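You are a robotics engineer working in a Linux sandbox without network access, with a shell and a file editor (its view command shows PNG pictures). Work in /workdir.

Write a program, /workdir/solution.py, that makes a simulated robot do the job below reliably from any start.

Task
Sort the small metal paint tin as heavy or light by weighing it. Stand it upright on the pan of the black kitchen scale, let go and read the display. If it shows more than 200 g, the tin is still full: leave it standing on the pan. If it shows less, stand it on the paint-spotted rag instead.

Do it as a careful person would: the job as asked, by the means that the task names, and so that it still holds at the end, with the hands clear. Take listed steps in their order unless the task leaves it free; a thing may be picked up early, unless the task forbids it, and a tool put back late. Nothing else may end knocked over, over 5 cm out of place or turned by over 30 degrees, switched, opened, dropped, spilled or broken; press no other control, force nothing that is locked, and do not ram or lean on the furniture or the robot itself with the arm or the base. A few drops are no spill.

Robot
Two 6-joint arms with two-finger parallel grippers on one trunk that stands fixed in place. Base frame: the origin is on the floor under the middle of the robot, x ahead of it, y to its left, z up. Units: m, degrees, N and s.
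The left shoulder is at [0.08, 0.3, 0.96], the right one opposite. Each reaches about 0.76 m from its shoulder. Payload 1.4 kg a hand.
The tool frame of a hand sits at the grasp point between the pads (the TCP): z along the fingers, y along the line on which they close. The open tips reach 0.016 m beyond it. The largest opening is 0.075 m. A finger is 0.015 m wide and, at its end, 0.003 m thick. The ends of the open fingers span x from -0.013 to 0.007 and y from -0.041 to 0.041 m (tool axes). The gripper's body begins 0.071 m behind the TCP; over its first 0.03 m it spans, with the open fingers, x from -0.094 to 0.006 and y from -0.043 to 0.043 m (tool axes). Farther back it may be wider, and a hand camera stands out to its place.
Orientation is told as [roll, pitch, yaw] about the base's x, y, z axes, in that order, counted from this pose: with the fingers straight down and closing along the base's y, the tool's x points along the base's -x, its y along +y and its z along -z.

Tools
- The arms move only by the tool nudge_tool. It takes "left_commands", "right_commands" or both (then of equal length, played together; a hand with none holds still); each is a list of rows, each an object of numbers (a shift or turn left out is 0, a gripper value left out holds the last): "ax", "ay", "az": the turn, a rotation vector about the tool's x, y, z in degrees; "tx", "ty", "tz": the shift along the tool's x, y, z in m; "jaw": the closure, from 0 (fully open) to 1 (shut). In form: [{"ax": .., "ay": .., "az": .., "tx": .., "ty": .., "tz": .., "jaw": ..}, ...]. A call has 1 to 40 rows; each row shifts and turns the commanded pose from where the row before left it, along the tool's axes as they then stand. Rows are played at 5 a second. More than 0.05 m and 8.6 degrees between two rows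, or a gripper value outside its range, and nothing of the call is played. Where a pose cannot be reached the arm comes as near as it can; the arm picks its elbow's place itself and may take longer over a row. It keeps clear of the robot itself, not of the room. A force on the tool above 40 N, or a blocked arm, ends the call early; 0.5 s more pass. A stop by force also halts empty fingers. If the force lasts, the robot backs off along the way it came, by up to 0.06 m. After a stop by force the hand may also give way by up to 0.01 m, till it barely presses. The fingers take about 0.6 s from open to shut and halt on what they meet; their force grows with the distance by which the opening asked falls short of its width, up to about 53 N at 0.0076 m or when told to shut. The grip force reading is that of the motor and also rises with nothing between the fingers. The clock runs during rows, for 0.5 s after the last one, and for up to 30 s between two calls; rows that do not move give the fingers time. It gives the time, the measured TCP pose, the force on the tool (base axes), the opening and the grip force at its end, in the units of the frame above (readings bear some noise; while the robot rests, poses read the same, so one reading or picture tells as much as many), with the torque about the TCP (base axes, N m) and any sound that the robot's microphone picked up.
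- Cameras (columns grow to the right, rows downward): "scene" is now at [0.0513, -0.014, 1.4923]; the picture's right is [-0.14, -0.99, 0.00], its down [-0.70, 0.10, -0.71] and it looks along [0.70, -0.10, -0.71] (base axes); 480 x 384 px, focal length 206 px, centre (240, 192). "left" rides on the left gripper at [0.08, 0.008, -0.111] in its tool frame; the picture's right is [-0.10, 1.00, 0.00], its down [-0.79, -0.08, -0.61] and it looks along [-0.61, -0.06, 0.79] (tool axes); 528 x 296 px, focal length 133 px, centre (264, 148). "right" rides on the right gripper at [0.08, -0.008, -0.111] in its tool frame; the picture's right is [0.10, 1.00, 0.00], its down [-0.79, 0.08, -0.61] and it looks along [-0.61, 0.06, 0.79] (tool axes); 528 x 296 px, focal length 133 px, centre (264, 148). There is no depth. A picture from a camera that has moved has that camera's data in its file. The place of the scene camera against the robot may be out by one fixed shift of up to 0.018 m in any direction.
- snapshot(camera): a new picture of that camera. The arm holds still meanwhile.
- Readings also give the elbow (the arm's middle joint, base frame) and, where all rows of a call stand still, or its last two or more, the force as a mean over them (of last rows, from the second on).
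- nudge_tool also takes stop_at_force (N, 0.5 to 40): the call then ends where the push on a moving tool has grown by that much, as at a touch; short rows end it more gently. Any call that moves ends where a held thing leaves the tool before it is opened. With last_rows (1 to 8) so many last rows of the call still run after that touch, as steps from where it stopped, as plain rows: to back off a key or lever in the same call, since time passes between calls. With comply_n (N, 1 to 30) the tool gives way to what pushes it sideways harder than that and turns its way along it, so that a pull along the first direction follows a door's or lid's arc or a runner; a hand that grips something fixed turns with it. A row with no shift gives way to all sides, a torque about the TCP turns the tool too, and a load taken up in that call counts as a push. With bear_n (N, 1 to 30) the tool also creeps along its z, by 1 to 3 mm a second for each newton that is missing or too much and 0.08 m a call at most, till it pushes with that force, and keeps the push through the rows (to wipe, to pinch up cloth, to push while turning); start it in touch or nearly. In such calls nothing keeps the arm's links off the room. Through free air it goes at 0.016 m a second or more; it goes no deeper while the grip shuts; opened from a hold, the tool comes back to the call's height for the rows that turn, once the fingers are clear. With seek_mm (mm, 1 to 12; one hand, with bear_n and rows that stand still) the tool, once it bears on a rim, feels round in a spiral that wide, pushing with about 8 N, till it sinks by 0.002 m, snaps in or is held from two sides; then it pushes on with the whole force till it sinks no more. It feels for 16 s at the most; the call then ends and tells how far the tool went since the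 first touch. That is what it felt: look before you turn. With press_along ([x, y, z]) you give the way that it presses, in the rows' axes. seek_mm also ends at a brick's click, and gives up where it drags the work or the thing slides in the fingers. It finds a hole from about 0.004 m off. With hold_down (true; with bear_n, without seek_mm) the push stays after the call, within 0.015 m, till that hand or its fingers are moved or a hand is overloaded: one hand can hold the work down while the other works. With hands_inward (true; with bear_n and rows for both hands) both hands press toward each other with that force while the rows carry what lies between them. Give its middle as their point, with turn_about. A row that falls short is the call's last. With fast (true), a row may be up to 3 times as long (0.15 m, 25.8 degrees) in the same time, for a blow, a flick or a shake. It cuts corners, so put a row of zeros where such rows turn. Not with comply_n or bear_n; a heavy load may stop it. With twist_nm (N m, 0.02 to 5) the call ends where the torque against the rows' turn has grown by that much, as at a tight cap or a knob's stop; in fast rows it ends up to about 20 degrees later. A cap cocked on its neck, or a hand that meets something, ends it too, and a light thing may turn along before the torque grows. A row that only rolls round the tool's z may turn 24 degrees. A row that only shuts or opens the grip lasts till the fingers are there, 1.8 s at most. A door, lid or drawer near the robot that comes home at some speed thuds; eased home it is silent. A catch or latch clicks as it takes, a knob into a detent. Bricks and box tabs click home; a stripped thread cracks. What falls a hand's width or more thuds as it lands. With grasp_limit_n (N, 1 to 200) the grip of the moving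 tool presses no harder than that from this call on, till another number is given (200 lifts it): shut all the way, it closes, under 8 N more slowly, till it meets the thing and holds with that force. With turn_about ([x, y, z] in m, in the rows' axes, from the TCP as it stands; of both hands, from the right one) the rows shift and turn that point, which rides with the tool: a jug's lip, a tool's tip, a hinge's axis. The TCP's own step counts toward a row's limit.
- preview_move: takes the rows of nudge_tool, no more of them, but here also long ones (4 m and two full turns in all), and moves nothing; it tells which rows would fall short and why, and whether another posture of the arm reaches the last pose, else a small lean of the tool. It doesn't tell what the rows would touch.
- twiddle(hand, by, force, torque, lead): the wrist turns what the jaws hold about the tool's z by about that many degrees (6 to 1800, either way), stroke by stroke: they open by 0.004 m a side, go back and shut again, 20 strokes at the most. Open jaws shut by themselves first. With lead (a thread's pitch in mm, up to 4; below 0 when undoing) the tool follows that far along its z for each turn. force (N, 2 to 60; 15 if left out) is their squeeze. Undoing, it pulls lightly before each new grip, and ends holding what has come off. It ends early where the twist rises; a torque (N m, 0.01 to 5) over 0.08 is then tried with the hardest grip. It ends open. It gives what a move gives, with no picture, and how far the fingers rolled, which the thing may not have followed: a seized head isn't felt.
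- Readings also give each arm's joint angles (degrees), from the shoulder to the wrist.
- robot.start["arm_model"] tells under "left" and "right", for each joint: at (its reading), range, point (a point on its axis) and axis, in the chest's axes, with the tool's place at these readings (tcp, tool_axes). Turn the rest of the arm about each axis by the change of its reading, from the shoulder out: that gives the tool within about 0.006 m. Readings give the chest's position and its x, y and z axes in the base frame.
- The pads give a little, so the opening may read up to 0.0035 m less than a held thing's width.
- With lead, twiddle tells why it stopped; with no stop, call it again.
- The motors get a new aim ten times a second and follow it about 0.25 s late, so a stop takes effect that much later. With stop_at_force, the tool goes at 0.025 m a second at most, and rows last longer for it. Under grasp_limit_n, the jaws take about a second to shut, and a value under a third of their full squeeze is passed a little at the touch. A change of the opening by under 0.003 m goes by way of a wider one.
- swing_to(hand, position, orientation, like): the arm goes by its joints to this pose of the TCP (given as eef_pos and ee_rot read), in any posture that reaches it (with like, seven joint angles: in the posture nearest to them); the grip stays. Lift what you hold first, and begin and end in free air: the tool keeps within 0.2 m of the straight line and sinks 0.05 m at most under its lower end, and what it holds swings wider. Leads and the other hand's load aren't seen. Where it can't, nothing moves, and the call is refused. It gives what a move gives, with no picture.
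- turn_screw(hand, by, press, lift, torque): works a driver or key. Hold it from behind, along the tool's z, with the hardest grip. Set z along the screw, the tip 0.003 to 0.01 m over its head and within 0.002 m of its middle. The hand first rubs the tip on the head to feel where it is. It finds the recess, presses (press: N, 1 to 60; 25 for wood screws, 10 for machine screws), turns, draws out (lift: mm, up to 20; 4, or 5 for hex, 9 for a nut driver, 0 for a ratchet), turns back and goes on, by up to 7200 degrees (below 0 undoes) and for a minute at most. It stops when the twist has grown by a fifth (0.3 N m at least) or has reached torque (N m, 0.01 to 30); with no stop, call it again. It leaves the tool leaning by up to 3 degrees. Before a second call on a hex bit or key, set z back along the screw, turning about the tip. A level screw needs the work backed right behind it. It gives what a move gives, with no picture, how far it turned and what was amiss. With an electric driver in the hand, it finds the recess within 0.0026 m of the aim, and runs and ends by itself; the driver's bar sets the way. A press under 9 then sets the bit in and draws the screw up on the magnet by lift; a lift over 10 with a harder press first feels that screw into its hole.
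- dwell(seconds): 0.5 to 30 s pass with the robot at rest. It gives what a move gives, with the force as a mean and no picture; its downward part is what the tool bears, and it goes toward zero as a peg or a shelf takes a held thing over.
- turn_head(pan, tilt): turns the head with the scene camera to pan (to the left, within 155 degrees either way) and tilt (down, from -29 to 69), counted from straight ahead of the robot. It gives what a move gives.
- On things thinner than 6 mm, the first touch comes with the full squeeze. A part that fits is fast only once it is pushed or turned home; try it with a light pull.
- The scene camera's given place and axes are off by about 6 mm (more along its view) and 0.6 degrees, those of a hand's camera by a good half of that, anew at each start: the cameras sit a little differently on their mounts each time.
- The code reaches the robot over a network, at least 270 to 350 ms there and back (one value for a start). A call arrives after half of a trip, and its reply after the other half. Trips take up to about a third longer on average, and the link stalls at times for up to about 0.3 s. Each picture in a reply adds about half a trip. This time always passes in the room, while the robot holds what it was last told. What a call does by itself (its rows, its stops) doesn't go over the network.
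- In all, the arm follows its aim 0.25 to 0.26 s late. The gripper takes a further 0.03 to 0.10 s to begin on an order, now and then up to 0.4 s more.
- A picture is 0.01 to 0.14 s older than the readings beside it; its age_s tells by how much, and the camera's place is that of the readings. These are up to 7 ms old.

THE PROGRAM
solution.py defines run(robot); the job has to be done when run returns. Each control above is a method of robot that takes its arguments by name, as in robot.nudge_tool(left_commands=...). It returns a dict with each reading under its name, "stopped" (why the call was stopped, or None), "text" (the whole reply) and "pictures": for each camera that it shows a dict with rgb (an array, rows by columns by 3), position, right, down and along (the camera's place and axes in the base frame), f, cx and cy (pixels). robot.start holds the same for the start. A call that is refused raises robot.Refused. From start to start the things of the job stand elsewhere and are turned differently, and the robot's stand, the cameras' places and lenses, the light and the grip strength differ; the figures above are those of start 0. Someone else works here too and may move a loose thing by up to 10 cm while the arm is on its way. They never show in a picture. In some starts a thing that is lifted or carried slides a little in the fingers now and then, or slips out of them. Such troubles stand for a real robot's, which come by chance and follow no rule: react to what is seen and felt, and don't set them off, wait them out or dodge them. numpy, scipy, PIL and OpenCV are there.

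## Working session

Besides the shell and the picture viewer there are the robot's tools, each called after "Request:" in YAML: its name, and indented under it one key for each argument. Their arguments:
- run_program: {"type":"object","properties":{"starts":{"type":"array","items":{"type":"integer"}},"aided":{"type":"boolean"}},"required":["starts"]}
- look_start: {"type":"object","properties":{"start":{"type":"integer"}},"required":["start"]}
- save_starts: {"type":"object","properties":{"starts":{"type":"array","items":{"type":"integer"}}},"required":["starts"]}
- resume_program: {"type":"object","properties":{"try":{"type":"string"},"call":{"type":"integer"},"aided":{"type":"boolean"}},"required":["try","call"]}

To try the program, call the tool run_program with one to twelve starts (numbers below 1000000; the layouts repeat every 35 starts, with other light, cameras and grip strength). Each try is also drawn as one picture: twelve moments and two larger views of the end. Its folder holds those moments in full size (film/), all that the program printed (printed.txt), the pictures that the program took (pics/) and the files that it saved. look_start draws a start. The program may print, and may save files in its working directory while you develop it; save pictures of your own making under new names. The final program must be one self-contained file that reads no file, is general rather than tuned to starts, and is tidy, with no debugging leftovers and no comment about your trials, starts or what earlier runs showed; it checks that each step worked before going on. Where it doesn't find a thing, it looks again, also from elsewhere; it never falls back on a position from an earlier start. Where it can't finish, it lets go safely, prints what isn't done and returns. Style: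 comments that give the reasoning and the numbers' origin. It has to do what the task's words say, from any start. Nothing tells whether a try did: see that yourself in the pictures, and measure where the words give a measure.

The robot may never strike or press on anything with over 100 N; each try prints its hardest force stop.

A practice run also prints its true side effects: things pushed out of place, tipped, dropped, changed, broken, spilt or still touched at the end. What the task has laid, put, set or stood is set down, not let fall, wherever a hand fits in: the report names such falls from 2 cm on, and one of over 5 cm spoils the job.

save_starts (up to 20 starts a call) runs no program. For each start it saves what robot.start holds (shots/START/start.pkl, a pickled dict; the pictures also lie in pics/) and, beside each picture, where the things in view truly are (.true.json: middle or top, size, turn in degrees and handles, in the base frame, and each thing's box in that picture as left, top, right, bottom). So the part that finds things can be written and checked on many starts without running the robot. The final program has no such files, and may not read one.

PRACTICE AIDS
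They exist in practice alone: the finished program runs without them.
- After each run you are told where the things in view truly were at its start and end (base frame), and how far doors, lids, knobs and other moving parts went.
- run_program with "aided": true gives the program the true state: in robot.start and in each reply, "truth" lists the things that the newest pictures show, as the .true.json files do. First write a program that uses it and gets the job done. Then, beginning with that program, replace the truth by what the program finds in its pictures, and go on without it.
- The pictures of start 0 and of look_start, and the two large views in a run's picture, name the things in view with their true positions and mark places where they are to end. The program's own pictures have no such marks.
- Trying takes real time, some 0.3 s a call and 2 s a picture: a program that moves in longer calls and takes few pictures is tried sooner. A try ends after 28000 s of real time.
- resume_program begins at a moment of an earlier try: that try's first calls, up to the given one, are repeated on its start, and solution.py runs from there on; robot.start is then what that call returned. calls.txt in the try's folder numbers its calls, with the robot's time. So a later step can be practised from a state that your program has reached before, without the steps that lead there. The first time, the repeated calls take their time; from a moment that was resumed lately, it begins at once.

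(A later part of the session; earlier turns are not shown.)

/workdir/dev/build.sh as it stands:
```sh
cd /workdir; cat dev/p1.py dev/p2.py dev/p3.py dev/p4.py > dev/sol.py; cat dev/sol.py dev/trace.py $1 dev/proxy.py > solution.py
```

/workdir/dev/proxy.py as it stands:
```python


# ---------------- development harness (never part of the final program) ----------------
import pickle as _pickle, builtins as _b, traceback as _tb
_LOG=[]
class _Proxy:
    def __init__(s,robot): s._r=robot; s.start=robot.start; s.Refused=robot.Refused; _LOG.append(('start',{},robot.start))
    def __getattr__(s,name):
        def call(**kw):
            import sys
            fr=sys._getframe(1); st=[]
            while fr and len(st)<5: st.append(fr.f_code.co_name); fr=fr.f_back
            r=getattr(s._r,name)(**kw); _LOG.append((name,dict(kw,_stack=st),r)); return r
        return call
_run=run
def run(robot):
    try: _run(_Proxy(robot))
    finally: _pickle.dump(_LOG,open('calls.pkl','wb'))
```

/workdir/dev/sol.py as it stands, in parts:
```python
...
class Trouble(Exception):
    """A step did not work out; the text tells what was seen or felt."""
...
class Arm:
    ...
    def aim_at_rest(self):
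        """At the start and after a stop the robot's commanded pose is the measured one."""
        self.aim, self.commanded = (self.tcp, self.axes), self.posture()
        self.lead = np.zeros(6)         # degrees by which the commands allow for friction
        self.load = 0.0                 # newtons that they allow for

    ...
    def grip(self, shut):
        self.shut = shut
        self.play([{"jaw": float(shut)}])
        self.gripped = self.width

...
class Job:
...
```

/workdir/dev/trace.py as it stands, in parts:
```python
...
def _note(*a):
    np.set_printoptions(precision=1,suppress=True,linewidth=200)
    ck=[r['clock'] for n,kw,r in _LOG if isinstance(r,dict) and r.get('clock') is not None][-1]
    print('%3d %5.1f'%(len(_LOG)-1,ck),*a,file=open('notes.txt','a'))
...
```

```bash
cd /workdir && cat > dev/t22.py <<'E'
import pickle,sys,glob,numpy as np
pat=sys.argv[1] if len(sys.argv)>1 else ''
for d in sorted(glob.glob('runs/%s*'%pat)):
    try: L=pickle.load(open(d+'/calls.pkl','rb'))
    except Exception as e: continue
    last={}; w=[0.075,0.075]; wasshut=False
    for i,(n,kw,r) in enumerate(L):
        if not isinstance(r,dict): continue
        if r.get('left_grip_width') is not None: 
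            wasshut=min(w)<0.074; w=[r['left_grip_width'],r['right_grip_width']]
        for t in r.get('truth') or []:
            p=np.array(t.get('centre') or t.get('top'))
            if t['name'] in last and t['name'] not in('lid','kitchen scale pan','kitchen scale tare button'):
                dd=np.linalg.norm(p-last[t['name']])
                if dd>0.004 and not (t['name']=='small enamel tin' and (min(w)<0.074 or wasshut)): print(d,i,n,kw.get('_stack',[''])[2:4],t['name'],((p-last[t['name']])*1e3).round())
            last[t['name']]=p
E
python3 dev/t22.py; ls runs | wc -l; ls runs | sed 's/.*start//' | sort -n | uniq | tr '\n' ' '
```

```text
runs/008_start16 3 nudge_tool ['run', 'run'] art brush [ 0. 10.  0.]
runs/008_start16 3 nudge_tool ['run', 'run'] art brush [   3. -182.   16.]
runs/008_start16 3 nudge_tool ['run', 'run'] art brush [27.  2.  2.]
runs/008_start16 3 nudge_tool ['run', 'run'] art brush [  6. -10.   0.]
runs/008_start16 4 nudge_tool ['run', 'run'] art brush [-36. 180. -18.]
runs/008_start16 4 nudge_tool ['run', 'run'] art brush [ 0. 10.  0.]
runs/008_start16 4 nudge_tool ['run', 'run'] art brush [   3. -182.   16.]
runs/008_start16 4 nudge_tool ['run', 'run'] art brush [27.  2.  2.]
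runs/008_start16 4 nudge_tool ['run', 'run'] art brush [  6. -10.   0.]
runs/008_start16 5 nudge_tool ['run', 'run'] art brush [-36. 180. -18.]
runs/008_start16 5 nudge_tool ['run', 'run'] art brush [ 0. 10.  0.]
runs/008_start16 5 nudge_tool ['run', 'run'] art brush [   3. -182.   16.]
runs/008_start16 5 nudge_tool ['run', 'run'] art brush [27.  2.  2.]
runs/008_start16 5 nudge_tool ['run', 'run'] art brush [  6. -10.   0.]
runs/008_start16 6 nudge_tool ['run', 'run'] art brush [-36. 180. -18.]
runs/008_start16 6 nudge_tool ['run', 'run'] art brush [ 0. 10.  0.]
runs/008_start16 6 nudge_tool ['run', 'run'] art brush [   3. -182.   16.]
runs/008_start16 6 nudge_tool ['run', 'run'] art brush [27.  2.  2.]
runs/008_start16 6 nudge_tool ['run', 'run'] art brush [  6. -10.   0.]
runs/008_start16 7 nudge_tool ['run', 'run'] art brush [-33.   8.  -2.]
runs/008_start16 7 nudge_tool ['run', 'run'] art brush [ -3. 172. -16.]
runs/008_start16 7 nudge_tool ['run', 'run'] art brush [ 0. 10.  0.]
runs/008_start16 7 nudge_tool ['run', 'run'] art brush [  30. -180.   18.]
runs/008_start16 7 nudge_tool ['run', 'run'] art brush [  6. -10.   0.]
runs/008_start16 8 nudge_tool ['run', 'run'] art brush [-33.   8.  -2.]
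runs/008_start16 8 nudge_tool ['run', 'run'] art brush [ -3. 172. -16.]
runs/008_start16 8 nudge_tool ['run', 'run'] art brush [ 0. 10.  0.]
runs/008_start16 8 nudge_tool ['run', 'run'] art brush [  30. -180.   18.]
runs/008_start16 8 nudge_tool ['run', 'run'] art brush [  6. -10.   0.]
runs/008_start16 9 nudge_tool ['run', 'run'] art brush [-33.   8.  -2.]
runs/008_start16 9 nudge_tool ['run', 'run'] art brush [ -3. 172. -16.]
runs/008_start16 9 nudge_tool ['run', 'run'] art brush [ 0. 10.  0.]
runs/008_start16 9 nudge_tool ['run', 'run'] art brush [  30. -180.   18.]
runs/008_start16 9 nudge_tool ['run', 'run'] art brush [  6. -10.   0.]
runs/008_start16 10 nudge_tool ['run', 'run'] art brush [-33.   8.  -2.]
runs/008_start16 10 nudge_tool ['run', 'run'] art brush [ -3. 172. -16.]
runs/008_start16 10 nudge_tool ['run', 'run'] art brush [ 0. 10.  0.]
runs/008_start16 10 nudge_tool ['run', 'run'] art brush [  30. -180.   18.]
runs/008_start16 10 nudge_tool ['run', 'run'] art brush [  6. -10.   0.]
runs/008_start16 11 nudge_tool ['run', 'run'] art brush [-33.   8.  -2.]
runs/008_start16 11 nudge_tool ['run', 'run'] art brush [ -3. 172. -16.]
runs/008_start16 11 nudge_tool ['run', 'run'] art brush [ 0. 10.  0.]
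runs/008_start16 11 nudge_tool ['run', 'run'] art brush [  30. -180.   18.]
runs/008_start16 11 nudge_tool ['run', 'run'] art brush [  6. -10.   0.]
runs/008_start16 12 nudge_tool ['run', 'run'] art brush [-33.   8.  -2.]
runs/008_start16 12 nudge_tool ['run', 'run'] art brush [ -3. 172. -16.]
runs/008_start16 12 nudge_tool ['run', 'run'] art brush [ 0. 10.  0.]
runs/008_start16 12 nudge_tool ['run', 'run'] art brush [  30. -180.   18.]
runs/008_start16 12 nudge_tool ['run', 'run'] art brush [  6. -10.   0.]
runs/008_start16 13 nudge_tool ['run', 'run'] art brush [-33.   8.  -2.]
runs/008_start16 13 nudge_tool ['run', 'run'] art brush [ -3. 172. -16.]
runs/008_start16 13 nudge_tool ['run', 'run'] art brush [ 0. 10.  0.]
runs/008_start16 13 nudge_tool ['run', 'run'] art brush [  30. -180.   18.]
runs/008_start16 13 nudge_tool ['run', 'run'] art brush [  6. -10.   0.]
runs/008_start16 14 nudge_tool ['run', 'run'] art brush [-33.   8.  -2.]
runs/008_start16 14 nudge_tool ['run', 'run'] art brush [ -3. 172. -16.]
runs/008_start16 14 nudge_tool ['run', 'run'] art brush [ 0. 10.  0.]
runs/008_start16 14 nudge_tool ['run', 'run'] art brush [  30. -180.   18.]
runs/008_start16 14 nudge_tool ['run', 'run'] art brush [  6. -10.   0.]
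runs/008_start16 15 nudge_tool ['run', 'run'] art brush [-36. 180. -18.]
runs/008_start16 15 nudge_tool ['run', 'run'] art brush [ 0. 10.  0.]
runs/008_start16 15 nudge_tool ['run', 'run'] art brush [   3. -182.   16.]
runs/008_start16 15 nudge_tool ['run', 'run'] art brush [27.  2.  2.]
runs/008_start16 15 nudge_tool ['run', 'run'] art brush [  6. -10.   0.]
runs/008_start16 16 nudge_tool ['run', 'run'] art brush [-36. 180. -18.]
runs/008_start16 16 nudge_tool ['run', 'run'] art brush [ 0. 10.  0.]
runs/008_start16 16 nudge_tool ['run', 'run'] art brush [   3. -182.   16.]
runs/008_start16 16 nudge_tool ['run', 'run'] art brush [27.  2.  2.]
runs/008_start16 16 nudge_tool ['run', 'run'] art brush [  6. -10.   0.]
runs/008_start16 17 nudge_tool ['run', 'run'] art brush [-36. 180. -18.]
runs/008_start16 17 nudge_tool ['run', 'run'] art brush [ 0. 10.  0.]
runs/008_start16 17 nudge_tool ['run', 'run'] art brush [   3. -182.   16.]
runs/008_start16 18 nudge_tool ['run', 'run'] art brush [ -3. 182. -16.]
runs/008_start16 18 nudge_tool ['run', 'run'] art brush [  0. -10.   0.]
runs/008_start16 18 nudge_tool ['run', 'run'] art brush [   3. -172.   16.]
runs/008_start16 19 nudge_tool ['run', 'run'] art brush [ -3. 172. -16.]
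runs/008_start16 19 nudge_tool ['run', 'run'] art brush [ 0. 10.  0.]
runs/008_start16 19 nudge_tool ['run', 'run'] art brush [   3. -182.   16.]
runs/008_start16 19 nudge_tool ['run', 'run'] art brush [27.  2.  2.]
runs/008_start16 19 nudge_tool ['run', 'run'] art brush [  6. -10.   0.]
runs/008_start16 20 nudge_tool ['run', 'run'] art brush [-36. 180. -18.]
runs/008_start16 20 nudge_tool ['run', 'run'] art brush [ 0. 10.  0.]
runs/008_start16 20 nudge_tool ['run', 'run'] art brush [   3. -182.   16.]
runs/008_start16 20 nudge_tool ['run', 'run'] art brush [27.  2.  2.]
runs/008_start16 20 nudge_tool ['run', 'run'] art brush [  6. -10.   0.]
runs/008_start16 21 nudge_tool ['run', 'run'] art brush [-36. 180. -18.]
runs/008_start16 21 nudge_tool ['run', 'run'] art brush [ 0. 10.  0.]
runs/008_start16 21 nudge_tool ['run', 'run'] art brush [   3. -182.   16.]
runs/008_start16 22 nudge_tool ['run', 'run'] art brush [ -3. 172. -16.]
runs/008_start16 22 nudge_tool ['run', 'run'] art brush [ 0. 10.  0.]
runs/008_start16 22 nudge_tool ['run', 'run'] art brush [   3. -182.   16.]
runs/008_start16 23 nudge_tool ['run', 'run'] art brush [ -3. 172. -16.]
runs/008_start16 23 nudge_tool ['run', 'run'] art brush [ 0. 10.  0.]
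runs/008_start16 24 nudge_tool ['run', 'run'] art brush [  0. -10.   0.]
runs/008_start16 24 nudge_tool ['run', 'run'] art brush [ 0. 10.  0.]
runs/008_start16 31 nudge_tool ['run', 'run'] art brush [   3. -182.   16.]
runs/008_start16 31 nudge_tool ['run', 'run'] art brush [27.  2.  2.]
runs/008_start16 31 nudge_tool ['run', 'run'] art brush [  6. -10.   0.]
runs/008_start16 32 nudge_tool ['run', 'run'] art brush [-33.   8.  -2.]
runs/008_start16 32 nudge_tool ['run', 'run'] art brush [27.  2.  2.]
runs/008_start16 32 nudge_tool ['run', 'run'] art brush [  6. -10.   0.]
runs/008_start16 35 nudge_tool ['run', 'run'] art brush [-33.   8.  -2.]
runs/008_start16 35 nudge_tool ['run', 'run'] art brush [27.  2.  2.]
runs/008_start16 35 nudge_tool ['run', 'run'] art brush [  6. -10.   0.]
runs/008_start16 35 nudge_tool ['run', 'run'] art brush [-36. 180. -18.]
runs/008_start16 35 nudge_tool ['run', 'run'] art brush [ 0. 10.  0.]
runs/008_start16 36 nudge_tool ['run', 'run'] art brush [   3. -182.   16.]
runs/008_start16 36 nudge_tool ['run', 'run'] art brush [27.  2.  2.]
runs/008_start16 36 nudge_tool ['run', 'run'] art brush [  6. -10.   0.]
runs/008_start16 36 nudge_tool ['run', 'run'] art brush [-36. 180. -18.]
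runs/008_start16 36 nudge_tool ['run', 'run'] art brush [ 0. 10.  0.]
runs/008_start16 37 nudge_tool ['run', 'run'] art brush [   3. -182.   16.]
runs/008_start16 37 nudge_tool ['run', 'run'] art brush [27.  2.  2.]
runs/008_start16 37 nudge_tool ['run', 'run'] art brush [  6. -10.   0.]
runs/008_start16 38 nudge_tool ['run', 'run'] art brush [-33.   8.  -2.]
runs/008_start16 38 nudge_tool ['run', 'run'] art brush [27.  2.  2.]
runs/008_start16 38 nudge_tool ['run', 'run'] art brush [  6. -10.   0.]
runs/008_start16 39 nudge_tool ['run', 'run'] art brush [-33.   8.  -2.]
runs/008_start16 39 nudge_tool ['run', 'run'] art brush [27.  2.  2.]
runs/008_start16 39 nudge_tool ['run', 'run'] art brush [  6. -10.   0.]
runs/008_start16 40 nudge_tool ['run', 'run'] art brush [-33.   8.  -2.]
runs/008_start16 40 nudge_tool ['run', 'run'] art brush [27.  2.  2.]
runs/008_start16 40 nudge_tool ['run', 'run'] art brush [  6. -10.   0.]
runs/008_start16 43 nudge_tool ['run', 'run'] art brush [-33.   8.  -2.]
runs/008_start16 43 nudge_tool ['run', 'run'] art brush [27.  2.  2.]
runs/008_start16 43 nudge_tool ['run', 'run'] art brush [  6. -10.   0.]
runs/008_start16 43 nudge_tool ['run', 'run'] art brush [-36. 180. -18.]
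runs/008_start16 43 nudge_tool ['run', 'run'] art brush [ 0. 10.  0.]
runs/008_start16 44 nudge_tool ['run', 'run'] art brush [   3. -182.   16.]
runs/008_start16 44 nudge_tool ['run', 'run'] art brush [27.  2.  2.]
runs/008_start16 44 nudge_tool ['run', 'run'] art brush [  6. -10.   0.]
runs/008_start16 44 nudge_tool ['run', 'run'] art brush [-36. 180. -18.]
runs/008_start16 44 nudge_tool ['run', 'run'] art brush [ 0. 10.  0.]
runs/008_start16 45 nudge_tool ['run', 'run'] art brush [   3. -182.   16.]
runs/008_start16 45 nudge_tool ['run', 'run'] art brush [27.  2.  2.]
runs/008_start16 45 nudge_tool ['run', 'run'] art brush [  6. -10.   0.]
runs/008_start16 45 nudge_tool ['run', 'run'] art brush [-36. 180. -18.]
runs/008_start16 45 nudge_tool ['run', 'run'] art brush [ 0. 10.  0.]
runs/008_start16 46 nudge_tool ['run', 'run'] art brush [   3. -182.   16.]
runs/008_start16 46 nudge_tool ['run', 'run'] art brush [27.  2.  2.]
runs/008_start16 46 nudge_tool ['run', 'run'] art brush [  6. -10.   0.]
runs/008_start16 46 nudge_tool ['run', 'run'] art brush [-36. 180. -18.]
runs/008_start16 46 nudge_tool ['run', 'run'] art brush [ 0. 10.  0.]
runs/008_start16 47 nudge_tool ['run', 'run'] art brush [   3. -182.   16.]
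runs/008_start16 47 nudge_tool ['run', 'run'] art brush [27.  2.  2.]
runs/008_start16 47 nudge_tool ['run', 'run'] art brush [  6. -10.   0.]
runs/008_start16 48 nudge_tool ['run', 'run'] art brush [-33.   8.  -2.]
runs/008_start16 48 nudge_tool ['run', 'run'] art brush [27.  2.  2.]
runs/008_start16 49 nudge_tool ['run', 'run'] art brush [-27.  -2.  -2.]
runs/008_start16 55 nudge_tool ['run', 'run'] art brush [27.  2.  2.]
runs/008_start16 55 nudge_tool ['run', 'run'] art brush [  6. -10.   0.]
runs/008_start16 55 nudge_tool ['run', 'run'] painted sheet [240. -10.   0.]
runs/008_start16 55 nudge_tool ['run', 'run'] art brush [-36. 180. -18.]
runs/008_start16 55 nudge_tool ['run', 'run'] art brush [ 0. 10.  0.]
runs/008_start16 56 nudge_tool ['run', 'run'] painted sheet [-240.   10.    0.]
runs/008_start5 3 nudge_tool ['run', 'run'] art brush [ 0. 10.  0.]
runs/008_start5 3 nudge_tool ['run', 'run'] art brush [   3. -182.   16.]
runs/008_start5 3 nudge_tool ['run', 'run'] art brush [27.  2.  2.]
runs/008_start5 3 nudge_tool ['run', 'run'] art brush [  6. -10.   0.]
runs/008_start5 4 nudge_tool ['run', 'run'] art brush [-36. 180. -18.]
runs/008_start5 4 nudge_tool ['run', 'run'] art brush [ 0. 10.  0.]
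runs/008_start5 4 nudge_tool ['run', 'run'] art brush [   3. -182.   16.]
runs/008_start5 4 nudge_tool ['run', 'run'] art brush [27.  2.  2.]
runs/008_start5 4 nudge_tool ['run', 'run'] art brush [  6. -10.   0.]
runs/008_start5 5 nudge_tool ['run', 'run'] art brush [-36. 180. -18.]
runs/008_start5 5 nudge_tool ['run', 'run'] art brush [ 0. 10.  0.]
runs/008_start5 5 nudge_tool ['run', 'run'] art brush [   3. -182.   16.]
runs/008_start5 5 nudge_tool ['run', 'run'] art brush [27.  2.  2.]
runs/008_start5 5 nudge_tool ['run', 'run'] art brush [  6. -10.   0.]
runs/008_start5 6 nudge_tool ['run', 'run'] art brush [-36. 180. -18.]
runs/008_start5 6 nudge_tool ['run', 'run'] art brush [ 0. 10.  0.]
runs/008_start5 6 nudge_tool ['run', 'run'] art brush [   3. -182.   16.]
runs/008_start5 6 nudge_tool ['run', 'run'] art brush [27.  2.  2.]
runs/008_start5 6 nudge_tool ['run', 'run'] art brush [  6. -10.   0.]
runs/008_start5 7 nudge_tool ['run', 'run'] art brush [-33.   8.  -2.]
runs/008_start5 7 nudge_tool ['run', 'run'] art brush [ -3. 172. -16.]
runs/008_start5 7 nudge_tool ['run', 'run'] art brush [ 0. 10.  0.]
runs/008_start5 7 nudge_tool ['run', 'run'] art brush [  30. -180.   18.]
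runs/008_start5 7 nudge_tool ['run', 'run'] art brush [  6. -10.   0.]
runs/008_start5 8 nudge_tool ['run', 'run'] art brush [-33.   8.  -2.]
runs/008_start5 8 nudge_tool ['run', 'run'] art brush [ -3. 172. -16.]
runs/008_start5 8 nudge_tool ['run', 'run'] art brush [ 0. 10.  0.]
runs/008_start5 8 nudge_tool ['run', 'run'] art brush [  30. -180.   18.]
runs/008_start5 8 nudge_tool ['run', 'run'] art brush [  6. -10.   0.]
runs/008_start5 9 nudge_tool ['run', 'run'] art brush [-33.   8.  -2.]
runs/008_start5 9 nudge_tool ['run', 'run'] art brush [ -3. 172. -16.]
runs/008_start5 9 nudge_tool ['run', 'run'] art brush [ 0. 10.  0.]
runs/008_start5 9 nudge_tool ['run', 'run'] art brush [  30. -180.   18.]
runs/008_start5 9 nudge_tool ['run', 'run'] art brush [  6. -10.   0.]
runs/008_start5 10 nudge_tool ['run', 'run'] art brush [-33.   8.  -2.]
runs/008_start5 10 nudge_tool ['run', 'run'] art brush [ -3. 172. -16.]
runs/008_start5 10 nudge_tool ['run', 'run'] art brush [ 0. 10.  0.]
runs/008_start5 10 nudge_tool ['run', 'run'] art brush [  30. -180.   18.]
runs/008_start5 10 nudge_tool ['run', 'run'] art brush [  6. -10.   0.]
runs/008_start5 11 nudge_tool ['run', 'run'] art brush [-33.   8.  -2.]
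runs/008_start5 11 nudge_tool ['run', 'run'] art brush [ -3. 172. -16.]
runs/008_start5 11 nudge_tool ['run', 'run'] art brush [ 0. 10.  0.]
runs/008_start5 11 nudge_tool ['run', 'run'] art brush [  30. -180.   18.]
runs/008_start5 11 nudge_tool ['run', 'run'] art brush [  6. -10.   0.]
runs/008_start5 12 nudge_tool ['run', 'run'] art brush [-33.   8.  -2.]
runs/008_start5 12 nudge_tool ['run', 'run'] art brush [ -3. 172. -16.]
runs/008_start5 12 nudge_tool ['run', 'run'] art brush [ 0. 10.  0.]
runs/008_start5 12 nudge_tool ['run', 'run'] art brush [  30. -180.   18.]
runs/008_start5 12 nudge_tool ['run', 'run'] art brush [  6. -10.   0.]
runs/008_start5 13 nudge_tool ['run', 'run'] art brush [-33.   8.  -2.]
runs/008_start5 13 nudge_tool ['run', 'run'] art brush [ -3. 172. -16.]
runs/008_start5 13 nudge_tool ['run', 'run'] art brush [ 0. 10.  0.]
runs/008_start5 13 nudge_tool ['run', 'run'] art brush [  30. -180.   18.]
runs/008_start5 13 nudge_tool ['run', 'run'] art brush [  6. -10.   0.]
< truncated lines 210-6441 >
..._tool ['move', 'read_scale'] art brush [33. -8.  2.]
runs/017_start5 46 nudge_tool ['move', 'read_scale'] art brush [-36. 180. -18.]
runs/017_start5 46 nudge_tool ['move', 'read_scale'] art brush [ 0. 10.  0.]
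runs/017_start5 46 nudge_tool ['move', 'read_scale'] painted sheet [240. -10.   0.]
runs/017_start5 47 snapshot ['read_scale', 'step'] painted sheet [-240.   10.    0.]
runs/017_start5 47 snapshot ['read_scale', 'step'] art brush [   3. -182.   16.]
runs/017_start5 47 snapshot ['read_scale', 'step'] art brush [33. -8.  2.]
runs/017_start5 47 snapshot ['read_scale', 'step'] art brush [-36. 180. -18.]
runs/017_start5 47 snapshot ['read_scale', 'step'] art brush [ 0. 10.  0.]
runs/017_start5 47 snapshot ['read_scale', 'step'] painted sheet [240. -10.   0.]
runs/017_start5 48 nudge_tool ['move', 'park'] painted sheet [-240.   10.    0.]
runs/017_start5 48 nudge_tool ['move', 'park'] art brush [   3. -182.   16.]
runs/017_start8 11 nudge_tool ['move', 'line_up'] art brush [ 0. 10.  0.]
runs/017_start8 12 snapshot ['follow', 'line_up'] art brush [   3. -182.   16.]
runs/017_start8 12 snapshot ['follow', 'line_up'] art brush [ -3. 172. -16.]
runs/017_start8 12 snapshot ['follow', 'line_up'] art brush [ 0. 10.  0.]
runs/017_start8 12 snapshot ['follow', 'line_up'] art brush [  30. -180.   18.]
runs/017_start8 13 nudge_tool ['move', 'sidestep'] art brush [-27.  -2.  -2.]
runs/017_start8 13 nudge_tool ['move', 'sidestep'] art brush [ -3. 172. -16.]
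runs/017_start8 13 nudge_tool ['move', 'sidestep'] art brush [ 0. 10.  0.]
runs/017_start8 13 nudge_tool ['move', 'sidestep'] art brush [  30. -180.   18.]
runs/017_start8 14 snapshot ['follow', 'line_up'] art brush [-27.  -2.  -2.]
runs/017_start8 14 snapshot ['follow', 'line_up'] art brush [ -3. 172. -16.]
runs/017_start8 14 snapshot ['follow', 'line_up'] art brush [ 0. 10.  0.]
runs/017_start8 14 snapshot ['follow', 'line_up'] art brush [  30. -180.   18.]
runs/017_start8 15 nudge_tool ['move', 'take'] art brush [-30. 170. -18.]
runs/017_start8 15 nudge_tool ['move', 'take'] art brush [   3. -172.   16.]
runs/017_start8 15 nudge_tool ['move', 'take'] art brush [ -3. 182. -16.]
runs/017_start8 15 nudge_tool ['move', 'take'] art brush [  30. -180.   18.]
runs/017_start8 15 nudge_tool ['move', 'take'] art brush [  6. -10.   0.]
runs/017_start8 16 snapshot ['follow', 'take'] art brush [-36. 180. -18.]
runs/017_start8 16 snapshot ['follow', 'take'] art brush [   3. -172.   16.]
runs/017_start8 16 snapshot ['follow', 'take'] art brush [ -3. 182. -16.]
runs/017_start8 16 snapshot ['follow', 'take'] art brush [  30. -180.   18.]
runs/017_start8 16 snapshot ['follow', 'take'] art brush [  6. -10.   0.]
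runs/017_start8 17 nudge_tool ['take', 'g'] art brush [-36. 180. -18.]
runs/017_start8 17 nudge_tool ['take', 'g'] art brush [   3. -172.   16.]
runs/017_start8 17 nudge_tool ['take', 'g'] art brush [ -3. 182. -16.]
runs/017_start8 17 nudge_tool ['take', 'g'] art brush [  30. -180.   18.]
runs/017_start8 17 nudge_tool ['take', 'g'] art brush [  6. -10.   0.]
runs/017_start8 18 snapshot ['follow', 'take'] art brush [-36. 180. -18.]
runs/017_start8 18 snapshot ['follow', 'take'] art brush [   3. -172.   16.]
runs/017_start8 18 snapshot ['follow', 'take'] art brush [ -3. 182. -16.]
runs/017_start8 18 snapshot ['follow', 'take'] art brush [  30. -180.   18.]
runs/017_start8 18 snapshot ['follow', 'take'] art brush [  6. -10.   0.]
runs/017_start8 19 nudge_tool ['move', 'bring'] art brush [-33.   8.  -2.]
runs/017_start8 19 nudge_tool ['move', 'bring'] art brush [ -3. 172. -16.]
runs/017_start8 19 nudge_tool ['move', 'bring'] art brush [ 0. 10.  0.]
runs/017_start8 19 nudge_tool ['move', 'bring'] art brush [  30. -180.   18.]
runs/017_start8 19 nudge_tool ['move', 'bring'] art brush [  6. -10.   0.]
runs/017_start8 20 snapshot ['follow', 'bring'] art brush [-33.   8.  -2.]
runs/017_start8 20 snapshot ['follow', 'bring'] art brush [ -3. 172. -16.]
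runs/017_start8 20 snapshot ['follow', 'bring'] art brush [ 0. 10.  0.]
runs/017_start8 20 snapshot ['follow', 'bring'] art brush [  13. -175.   18.]
runs/017_start8 20 snapshot ['follow', 'bring'] art brush [17. -5.  0.]
runs/017_start8 20 snapshot ['follow', 'bring'] art brush [  6. -10.   0.]
runs/017_start8 21 nudge_tool ['move', 'bring'] art brush [-33.   8.  -2.]
runs/017_start8 21 nudge_tool ['move', 'bring'] art brush [ -3. 172. -16.]
runs/017_start8 21 nudge_tool ['move', 'bring'] art brush [ 0. 10.  0.]
runs/017_start8 21 nudge_tool ['move', 'bring'] art brush [  13. -175.   18.]
runs/017_start8 21 nudge_tool ['move', 'bring'] art brush [17. -5.  0.]
runs/017_start8 21 nudge_tool ['move', 'bring'] art brush [  6. -10.   0.]
runs/017_start8 22 snapshot ['follow', 'bring'] art brush [-33.   8.  -2.]
runs/017_start8 22 snapshot ['follow', 'bring'] art brush [ -3. 172. -16.]
runs/017_start8 22 snapshot ['follow', 'bring'] art brush [ 0. 10.  0.]
runs/017_start8 22 snapshot ['follow', 'bring'] art brush [  30. -180.   18.]
runs/017_start8 22 snapshot ['follow', 'bring'] art brush [  6. -10.   0.]
runs/017_start8 23 nudge_tool ['move', 'bring'] art brush [-33.   8.  -2.]
runs/017_start8 23 nudge_tool ['move', 'bring'] art brush [ -3. 172. -16.]
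runs/017_start8 23 nudge_tool ['move', 'bring'] art brush [ 0. 10.  0.]
runs/017_start8 23 nudge_tool ['move', 'bring'] art brush [  30. -180.   18.]
runs/017_start8 23 nudge_tool ['move', 'bring'] art brush [  6. -10.   0.]
runs/017_start8 24 snapshot ['follow', 'bring'] art brush [-33.   8.  -2.]
runs/017_start8 24 snapshot ['follow', 'bring'] art brush [ -3. 172. -16.]
runs/017_start8 24 snapshot ['follow', 'bring'] art brush [ 0. 10.  0.]
runs/017_start8 24 snapshot ['follow', 'bring'] art brush [  30. -180.   18.]
runs/017_start8 24 snapshot ['follow', 'bring'] art brush [  6. -10.   0.]
runs/017_start8 25 nudge_tool ['move', 'bring'] art brush [-33.   8.  -2.]
runs/017_start8 25 nudge_tool ['move', 'bring'] art brush [27.  2.  2.]
runs/017_start8 25 nudge_tool ['move', 'bring'] art brush [-30. 170. -18.]
runs/017_start8 25 nudge_tool ['move', 'bring'] art brush [  36. -180.   18.]
runs/017_start8 25 nudge_tool ['move', 'bring'] art brush [-36. 190. -18.]
runs/017_start8 26 snapshot ['follow', 'bring'] art brush [  0. -10.   0.]
runs/017_start8 26 snapshot ['follow', 'bring'] art brush [  36. -180.   18.]
runs/017_start8 26 snapshot ['follow', 'bring'] art brush [-36. 190. -18.]
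runs/017_start8 27 nudge_tool ['move', 'bring'] art brush [  36. -190.   18.]
runs/017_start8 27 nudge_tool ['move', 'bring'] art brush [-36. 180. -18.]
runs/017_start8 27 nudge_tool ['move', 'bring'] art brush [ 0. 10.  0.]
runs/017_start8 27 nudge_tool ['move', 'bring'] painted sheet [240. -10.   0.]
runs/017_start8 28 snapshot ['follow', 'bring'] painted sheet [-240.   10.    0.]
runs/017_start8 28 snapshot ['follow', 'bring'] art brush [  36. -190.   18.]
runs/017_start8 28 snapshot ['follow', 'bring'] art brush [-36. 180. -18.]
runs/017_start8 28 snapshot ['follow', 'bring'] art brush [ 0. 10.  0.]
runs/017_start8 28 snapshot ['follow', 'bring'] painted sheet [240. -10.   0.]
runs/017_start8 29 nudge_tool ['move', 'bring'] painted sheet [-240.   10.    0.]
runs/017_start8 29 nudge_tool ['move', 'bring'] art brush [  36. -190.   18.]
runs/017_start8 29 nudge_tool ['move', 'bring'] painted sheet [240. -10.   0.]
runs/017_start8 29 nudge_tool ['move', 'bring'] art brush [-36. 180. -18.]
runs/017_start8 29 nudge_tool ['move', 'bring'] art brush [ 0. 10.  0.]
runs/017_start8 30 snapshot ['follow', 'bring'] painted sheet [-240.   10.    0.]
runs/017_start8 30 snapshot ['follow', 'bring'] art brush [  36. -190.   18.]
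runs/017_start8 30 snapshot ['follow', 'bring'] painted sheet [240. -10.   0.]
runs/017_start8 30 snapshot ['follow', 'bring'] art brush [-36. 180. -18.]
runs/017_start8 30 snapshot ['follow', 'bring'] art brush [ 0. 10.  0.]
runs/017_start8 31 snapshot ['step', 'sort'] painted sheet [-240.   10.    0.]
runs/017_start8 31 snapshot ['step', 'sort'] art brush [  36. -190.   18.]
runs/017_start8 31 snapshot ['step', 'sort'] painted sheet [240. -10.   0.]
runs/017_start8 31 snapshot ['step', 'sort'] art brush [-36. 180. -18.]
runs/017_start8 31 snapshot ['step', 'sort'] art brush [ 0. 10.  0.]
runs/017_start8 32 nudge_tool ['move', 'set_down'] painted sheet [-240.   10.    0.]
runs/017_start8 32 nudge_tool ['move', 'set_down'] art brush [  36. -190.   18.]
runs/017_start8 32 nudge_tool ['move', 'set_down'] painted sheet [240. -10.   0.]
runs/017_start8 32 nudge_tool ['move', 'set_down'] art brush [-36. 180. -18.]
runs/017_start8 32 nudge_tool ['move', 'set_down'] art brush [ 0. 10.  0.]
runs/017_start8 33 nudge_tool ['move', 'set_down'] painted sheet [-240.   10.    0.]
runs/017_start8 33 nudge_tool ['move', 'set_down'] art brush [  36. -190.   18.]
runs/017_start8 33 nudge_tool ['move', 'set_down'] painted sheet [240. -10.   0.]
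runs/017_start8 33 nudge_tool ['move', 'set_down'] art brush [-36. 180. -18.]
runs/017_start8 33 nudge_tool ['move', 'set_down'] art brush [ 0. 10.  0.]
runs/017_start8 34 nudge_tool ['move', 'set_down'] painted sheet [-240.   10.    0.]
runs/017_start8 34 nudge_tool ['move', 'set_down'] art brush [  36. -190.   18.]
runs/017_start8 34 nudge_tool ['move', 'set_down'] painted sheet [240. -10.   0.]
runs/017_start8 34 nudge_tool ['move', 'set_down'] art brush [-36. 180. -18.]
runs/017_start8 34 nudge_tool ['move', 'set_down'] art brush [ 0. 10.  0.]
runs/017_start8 35 nudge_tool ['move', 'set_down'] painted sheet [-240.   10.    0.]
runs/017_start8 35 nudge_tool ['move', 'set_down'] art brush [  36. -190.   18.]
runs/017_start8 35 nudge_tool ['move', 'set_down'] painted sheet [240. -10.   0.]
runs/017_start8 35 nudge_tool ['move', 'set_down'] art brush [-36. 180. -18.]
runs/017_start8 35 nudge_tool ['move', 'set_down'] art brush [ 0. 10.  0.]
runs/017_start8 36 nudge_tool ['relax', 'set_down'] painted sheet [-240.   10.    0.]
runs/017_start8 36 nudge_tool ['relax', 'set_down'] art brush [  36. -190.   18.]
runs/017_start8 36 nudge_tool ['relax', 'set_down'] painted sheet [240. -10.   0.]
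runs/017_start8 36 nudge_tool ['relax', 'set_down'] art brush [-36. 180. -18.]
runs/017_start8 36 nudge_tool ['relax', 'set_down'] art brush [ 0. 10.  0.]
runs/017_start8 37 nudge_tool ['set_down', 'g'] painted sheet [-240.   10.    0.]
runs/017_start8 37 nudge_tool ['set_down', 'g'] art brush [  36. -190.   18.]
runs/017_start8 37 nudge_tool ['set_down', 'g'] painted sheet [240. -10.   0.]
runs/017_start8 37 nudge_tool ['set_down', 'g'] art brush [-36. 180. -18.]
runs/017_start8 37 nudge_tool ['set_down', 'g'] art brush [ 0. 10.  0.]
runs/017_start8 38 nudge_tool ['move', 'park'] painted sheet [-240.   10.    0.]
runs/017_start8 38 nudge_tool ['move', 'park'] art brush [  36. -190.   18.]
runs/017_start8 38 nudge_tool ['move', 'park'] painted sheet [240. -10.   0.]
runs/017_start8 38 nudge_tool ['move', 'park'] art brush [-36. 180. -18.]
runs/017_start8 38 nudge_tool ['move', 'park'] art brush [ 0. 10.  0.]
runs/017_start8 39 nudge_tool ['move', 'park'] painted sheet [-240.   10.    0.]
runs/017_start8 39 nudge_tool ['move', 'park'] art brush [  36. -190.   18.]
runs/017_start8 39 nudge_tool ['move', 'park'] painted sheet [240. -10.   0.]
runs/017_start8 39 nudge_tool ['move', 'park'] art brush [-36. 180. -18.]
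runs/017_start8 39 nudge_tool ['move', 'park'] art brush [ 0. 10.  0.]
runs/017_start8 40 nudge_tool ['move', 'park'] painted sheet [-240.   10.    0.]
runs/017_start8 44 nudge_tool ['move', 'approach'] art brush [  36. -190.   18.]
runs/017_start8 44 nudge_tool ['move', 'approach'] painted sheet [240. -10.   0.]
runs/017_start8 45 snapshot ['approach', 'read_scale'] painted sheet [-240.   10.    0.]
runs/017_start8 45 snapshot ['approach', 'read_scale'] art brush [-33.   8.  -2.]
runs/017_start8 45 snapshot ['approach', 'read_scale'] art brush [27.  2.  2.]
runs/017_start8 45 snapshot ['approach', 'read_scale'] art brush [  6. -10.   0.]
runs/017_start8 45 snapshot ['approach', 'read_scale'] painted sheet [240. -10.   0.]
runs/017_start8 46 snapshot ['read_scale', 'step'] painted sheet [-240.   10.    0.]
runs/017_start8 46 snapshot ['read_scale', 'step'] art brush [-33.   8.  -2.]
runs/017_start8 46 snapshot ['read_scale', 'step'] art brush [27.  2.  2.]
runs/017_start8 46 snapshot ['read_scale', 'step'] art brush [  6. -10.   0.]
runs/017_start8 46 snapshot ['read_scale', 'step'] painted sheet [240. -10.   0.]
runs/017_start8 47 nudge_tool ['move', 'read_scale'] painted sheet [-240.   10.    0.]
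runs/017_start8 47 nudge_tool ['move', 'read_scale'] art brush [-33.   8.  -2.]
runs/017_start8 47 nudge_tool ['move', 'read_scale'] art brush [27.  2.  2.]
runs/017_start8 47 nudge_tool ['move', 'read_scale'] art brush [  6. -10.   0.]
runs/017_start8 47 nudge_tool ['move', 'read_scale'] painted sheet [240. -10.   0.]
runs/017_start8 47 nudge_tool ['move', 'read_scale'] art brush [-36. 180. -18.]
runs/017_start8 47 nudge_tool ['move', 'read_scale'] art brush [ 0. 10.  0.]
runs/017_start8 48 snapshot ['read_scale', 'step'] painted sheet [-240.   10.    0.]
runs/017_start8 48 snapshot ['read_scale', 'step'] art brush [   3. -182.   16.]
runs/017_start8 48 snapshot ['read_scale', 'step'] art brush [33. -8.  2.]
runs/017_start8 48 snapshot ['read_scale', 'step'] painted sheet [240. -10.   0.]
runs/017_start8 48 snapshot ['read_scale', 'step'] art brush [-36. 180. -18.]
runs/017_start8 48 snapshot ['read_scale', 'step'] art brush [ 0. 10.  0.]
runs/017_start8 49 nudge_tool ['move', 'read_scale'] painted sheet [-240.   10.    0.]
runs/017_start8 49 nudge_tool ['move', 'read_scale'] art brush [   3. -182.   16.]
runs/017_start8 49 nudge_tool ['move', 'read_scale'] art brush [33. -8.  2.]
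runs/017_start8 49 nudge_tool ['move', 'read_scale'] painted sheet [240. -10.   0.]
runs/017_start8 49 nudge_tool ['move', 'read_scale'] art brush [-36. 180. -18.]
runs/017_start8 49 nudge_tool ['move', 'read_scale'] art brush [ 0. 10.  0.]
runs/017_start8 50 snapshot ['read_scale', 'step'] painted sheet [-240.   10.    0.]
runs/017_start8 50 snapshot ['read_scale', 'step'] art brush [  36. -190.   18.]
runs/017_start8 50 snapshot ['read_scale', 'step'] painted sheet [240. -10.   0.]
runs/017_start8 50 snapshot ['read_scale', 'step'] art brush [-36. 180. -18.]
runs/017_start8 50 snapshot ['read_scale', 'step'] art brush [ 0. 10.  0.]
runs/017_start8 51 nudge_tool ['move', 'park'] painted sheet [-240.   10.    0.]
runs/017_start8 51 nudge_tool ['move', 'park'] painted sheet [240. -10.   0.]
runs/017_start8 51 nudge_tool ['move', 'park'] art brush [  36. -190.   18.]
runs/017_start8 52 nudge_tool ['move', 'park'] painted sheet [-240.   10.    0.]
runs/017_start8 52 nudge_tool ['move', 'park'] painted sheet [240. -10.   0.]
runs/017_start8 53 nudge_tool ['move', 'park'] painted sheet [-240.   10.    0.]
49
0 1 2 3 4 5 6 7 8 9 10 11 12 13 14 15 16 17 18 19 20 21 22 
```

```bash
cd /workdir && sed -i "s/t\['name'\] not in('lid','kitchen scale pan','kitchen scale tare button')/t['name'] in('small enamel tin','kitchen scale','paint palette','measuring jug')/" dev/t22.py && python3 dev/t22.py | head -30
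```

```text
runs/010_start0 23 nudge_tool ['move', 'bring'] kitchen scale [  1. -25.   0.]
runs/016_start9 146 nudge_tool ['move', 'park'] measuring jug [-8.  4.  1.]
runs/016_start9 147 nudge_tool ['move', 'park'] measuring jug [-7.  4. -1.]
```

```bash
cd /workdir && cat > dev/x4.py <<'E'

# experiment: the first carry ends over the scale's edge, where the tin is let fall
_carry=Job.carry; _once=[]
_survey=Job.survey
def _sv(self):
    r=_survey(self); self._scale=r[2]; return r
Job.survey=_sv
def _drop(self,arm,held,goal,axes):
    if _once: return _carry(self,arm,held,goal,axes)
    _once.append(1)
    out=[0.008,0.016,0.025][int(self.robot.start['left_eef_pos'][0]*1e4)%3]
    g=goal.copy(); g[1]=self._scale.top[1]+0.085+out
    held=_carry(self,arm,held,g,axes)
    arm.grip(False); arm.aim_at_rest(); _note('DROPPED',out)
    raise Trouble('staged drop')
Job.carry=_drop
ROUNDS=6
E
sh dev/build.sh dev/x4.py
```

```text
(no output)
```

Request:
run_program:
  starts: [5,12,13,16]
  aided: true

```text
start 5: the program ran to its end; ended at 154 s after 80 calls; force stops 0; side effects: none; picture: runs/018_start5/film.png
truly, at the start (base frame, m): small enamel tin middle [0.6, 0.185, 0.905], turned -6.0 degrees; kitchen scale pan top [0.621, -0.04, 0.888], turned -90.0 degrees; paint palette middle [0.583, 0.3, 0.875], turned 0.0 degrees; kitchen scale tare button middle [0.517, -0.095, 0.889], slid to -0.0 (shut 0.0, open 0.002); lid middle [0.6, 0.185, 0.943], turned -6.0 degrees; painted sheet middle [0.63, -0.36, 0.87], its own corners [[0.696, -0.47, 0.87], [0.711, -0.26, 0.871], [0.564, -0.25, 0.87], [0.549, -0.46, 0.87]], 100% lying open; measuring jug middle [0.583, 0.48, 0.942], turned 90.0 degrees; kitchen scale middle [0.603, -0.04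, 0.879], turned -90.0 degrees; top drawer middle [0.694, -0.52, 0.744], slid to 0.0 (shut 0.0, open 0.445); left cupboard door middle [0.509, 0.399, 0.491], turned to 0.0 degrees (shut 0.0, open 108.0)
truly, at the end (base frame, m): small enamel tin middle [0.612, 0.068, 0.917], turned -21.0 degrees; kitchen scale pan top [0.621, -0.04, 0.888], turned -90.0 degrees; paint palette middle [0.583, 0.3, 0.875], turned 0.0 degrees; kitchen scale tare button middle [0.517, -0.095, 0.889], slid to -0.0 (shut 0.0, open 0.002); measuring jug middle [0.583, 0.48, 0.942], turned 90.0 degrees; painted sheet middle [0.63, -0.36, 0.87], its own corners [[0.696, -0.47, 0.87], [0.711, -0.26, 0.871], [0.564, -0.25, 0.87], [0.549, -0.46, 0.87]], 100% lying open; lid middle [0.612, 0.083, 0.952], turned -21.0 degrees; kitchen scale middle [0.603, -0.04, 0.879], turned -90.0 degrees
truly, parts that move: kitchen scale tare button slides from 0 (shut) to 2 (open) mm: -0 at the start, -0 to -0 on the way, -0 at the end; top drawer slides from 0 (shut) to 445 (open) mm: 0 at the start, 0 to 0 on the way, 0 at the end; left cupboard door turns from 0 (shut) to 108 (open) degrees: 0 at the start, 0 to 0 on the way, 0 at the end
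Looking again: staged drop
Looking again: the scale and an upright tin are not both in sight
Looking again: the scale and an upright tin are not both in sight
Looking again: the scale and an upright tin are not both in sight
Looking again: the scale and an upright tin are not both in sight
Looking again: the scale and an upright tin are not both in sight
Not done: the tin is not weighed.

start 12: the program ran to its end; ended at 166 s after 99 calls; force stops 0; side effects: none; picture: runs/018_start12/film.png
truly, at the start (base frame, m): small enamel tin middle [0.53, 0.062, 0.905], turned 153.0 degrees; kitchen scale pan top [0.613, -0.09, 0.888], turned -90.0 degrees; paint palette middle [0.575, 0.25, 0.875], turned 0.0 degrees; kitchen scale tare button middle [0.509, -0.145, 0.889], slid to -0.0 (shut 0.0, open 0.002); measuring jug middle [0.575, 0.43, 0.942], turned 90.0 degrees; painted sheet middle [0.63, -0.41, 0.87], its own corners [[0.696, -0.52, 0.87], [0.711, -0.31, 0.871], [0.564, -0.3, 0.87], [0.549, -0.51, 0.87]], 100% lying open; lid middle [0.53, 0.062, 0.943], turned 153.0 degrees; kitchen scale middle [0.595, -0.09, 0.879], turned -90.0 degrees; left cupboard door middle [0.509, 0.349, 0.491], turned to 0.0 degrees (shut 0.0, open 108.0); top drawer middle [0.694, -0.57, 0.744], slid to 0.0 (shut 0.0, open 0.445)
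truly, at the end (base frame, m): small enamel tin middle [0.62, -0.1, 0.923], turned 168.0 degrees; kitchen scale pan top [0.613, -0.09, 0.888], turned -90.0 degrees; kitchen scale tare button middle [0.509, -0.145, 0.889], slid to -0.0 (shut 0.0, open 0.002); measuring jug middle [0.575, 0.43, 0.942], turned 90.0 degrees; paint palette middle [0.575, 0.25, 0.875], turned 0.0 degrees; painted sheet middle [0.63, -0.41, 0.87], its own corners [[0.696, -0.52, 0.87], [0.711, -0.31, 0.871], [0.564, -0.3, 0.87], [0.549, -0.51, 0.87]], 100% lying open; lid middle [0.62, -0.1, 0.961], turned 168.0 degrees; kitchen scale middle [0.595, -0.09, 0.879], turned -90.0 degrees
truly, parts that move: kitchen scale tare button slides from 0 (shut) to 2 (open) mm: -0 at the start, -0 to -0 on the way, -0 at the end; left cupboard door turns from 0 (shut) to 108 (open) degrees: 0 at the start, 0 to 0 on the way, 0 at the end; top drawer slides from 0 (shut) to 445 (open) mm: 0 at the start, 0 to 0 on the way, 0 at the end; right cupboard door turns from 0 (shut) to 108 (open) degrees: 0 at the start, 0 to 0 on the way, 0 at the end
Looking again: staged drop
The display shows 314 g.
Done: the tin is full and stands on the pan.

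start 13: the program ran to its end; ended at 161 s after 82 calls; force stops 0; side effects: none; picture: runs/018_start13/film.png
truly, at the start (base frame, m): small enamel tin middle [0.593, 0.004, 0.905], turned 70.0 degrees; kitchen scale pan top [0.688, -0.174, 0.888], turned -90.0 degrees; kitchen scale tare button middle [0.584, -0.229, 0.889], slid to -0.0 (shut 0.0, open 0.002); painted sheet middle [0.63, -0.41, 0.87], its own corners [[0.696, -0.52, 0.87], [0.711, -0.31, 0.871], [0.564, -0.3, 0.87], [0.549, -0.51, 0.87]], 100% lying open; measuring jug middle [0.65, 0.347, 0.942], turned 90.0 degrees; paint palette middle [0.65, 0.166, 0.875], turned 0.0 degrees; kitchen scale middle [0.67, -0.174, 0.879], turned -90.0 degrees; lid middle [0.593, 0.004, 0.943], turned 70.0 degrees; left cupboard door middle [0.509, 0.349, 0.491], turned to 0.0 degrees (shut 0.0, open 108.0); top drawer middle [0.694, -0.57, 0.744], slid to 0.0 (shut 0.0, open 0.445)
truly, at the end (base frame, m): small enamel tin middle [0.693, -0.065, 0.916], turned 73.0 degrees; kitchen scale pan top [0.688, -0.174, 0.888], turned -90.0 degrees; kitchen scale tare button middle [0.584, -0.229, 0.889], slid to -0.0 (shut 0.0, open 0.002); measuring jug middle [0.65, 0.347, 0.942], turned 90.0 degrees; painted sheet middle [0.63, -0.41, 0.87], its own corners [[0.696, -0.52, 0.87], [0.711, -0.31, 0.871], [0.564, -0.3, 0.87], [0.549, -0.51, 0.87]], 100% lying open; paint palette middle [0.65, 0.166, 0.875], turned 0.0 degrees; kitchen scale middle [0.67, -0.174, 0.879], turned -90.0 degrees; lid middle [0.693, -0.05, 0.951], turned 73.0 degrees
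truly, parts that move: kitchen scale tare button slides from 0 (shut) to 2 (open) mm: -0 at the start, -0 to -0 on the way, -0 at the end; left cupboard door turns from 0 (shut) to 108 (open) degrees: 0 at the start, 0 to 0 on the way, 0 at the end; top drawer slides from 0 (shut) to 445 (open) mm: 0 at the start, 0 to 0 on the way, 0 at the end; right cupboard door turns from 0 (shut) to 108 (open) degrees: 0 at the start, 0 to 0 on the way, 0 at the end
Looking again: staged drop
Looking again: the scale and an upright tin are not both in sight
Looking again: the scale and an upright tin are not both in sight
Looking again: the scale and an upright tin are not both in sight
Looking again: the scale and an upright tin are not both in sight
Looking again: the scale and an upright tin are not both in sight
Not done: the tin is not weighed.

start 16: the program ran to its end; ended at 143 s after 85 calls; force stops 0; side effects: none; picture: runs/018_start16/film.png
truly, at the start (base frame, m): small enamel tin middle [0.6, 0.11, 0.905], turned -110.0 degrees; kitchen scale pan top [0.589, -0.04, 0.888], turned -90.0 degrees; paint palette middle [0.551, 0.3, 0.875], turned 0.0 degrees; kitchen scale tare button middle [0.485, -0.095, 0.889], slid to -0.0 (shut 0.0, open 0.002); painted sheet middle [0.63, -0.36, 0.87], its own corners [[0.696, -0.47, 0.87], [0.711, -0.26, 0.871], [0.564, -0.25, 0.87], [0.549, -0.46, 0.87]], 100% lying open; measuring jug middle [0.551, 0.48, 0.942], turned 90.0 degrees; lid middle [0.6, 0.11, 0.943], turned -110.0 degrees; kitchen scale middle [0.571, -0.04, 0.879], turned -90.0 degrees; top drawer middle [0.694, -0.52, 0.744], slid to 0.0 (shut 0.0, open 0.445); left cupboard door middle [0.509, 0.399, 0.491], turned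 to 0.0 degrees (shut 0.0, open 108.0)
truly, at the end (base frame, m): small enamel tin middle [0.577, -0.07, 0.923], turned -139.0 degrees; kitchen scale pan top [0.589, -0.04, 0.888], turned -90.0 degrees; paint palette middle [0.551, 0.3, 0.875], turned 0.0 degrees; measuring jug middle [0.551, 0.48, 0.942], turned 90.0 degrees; kitchen scale tare button middle [0.485, -0.095, 0.889], slid to -0.0 (shut 0.0, open 0.002); painted sheet middle [0.63, -0.36, 0.87], its own corners [[0.696, -0.47, 0.87], [0.711, -0.26, 0.871], [0.564, -0.25, 0.87], [0.549, -0.46, 0.87]], 100% lying open; lid middle [0.577, -0.07, 0.961], turned -139.0 degrees; kitchen scale middle [0.571, -0.04, 0.879], turned -90.0 degrees
truly, parts that move: kitchen scale tare button slides from 0 (shut) to 2 (open) mm: -0 at the start, -0 to -0 on the way, -0 at the end; top drawer slides from 0 (shut) to 445 (open) mm: 0 at the start, 0 to 0 on the way, 0 at the end; left cupboard door turns from 0 (shut) to 108 (open) degrees: 0 at the start, 0 to 0 on the way, 0 at the end; right cupboard door turns from 0 (shut) to 108 (open) degrees: 0 at the start, 0 to 0 on the way, 0 at the end
Looking again: staged drop
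The display shows 314 g.
Done: the tin is full and stands on the pan.
```

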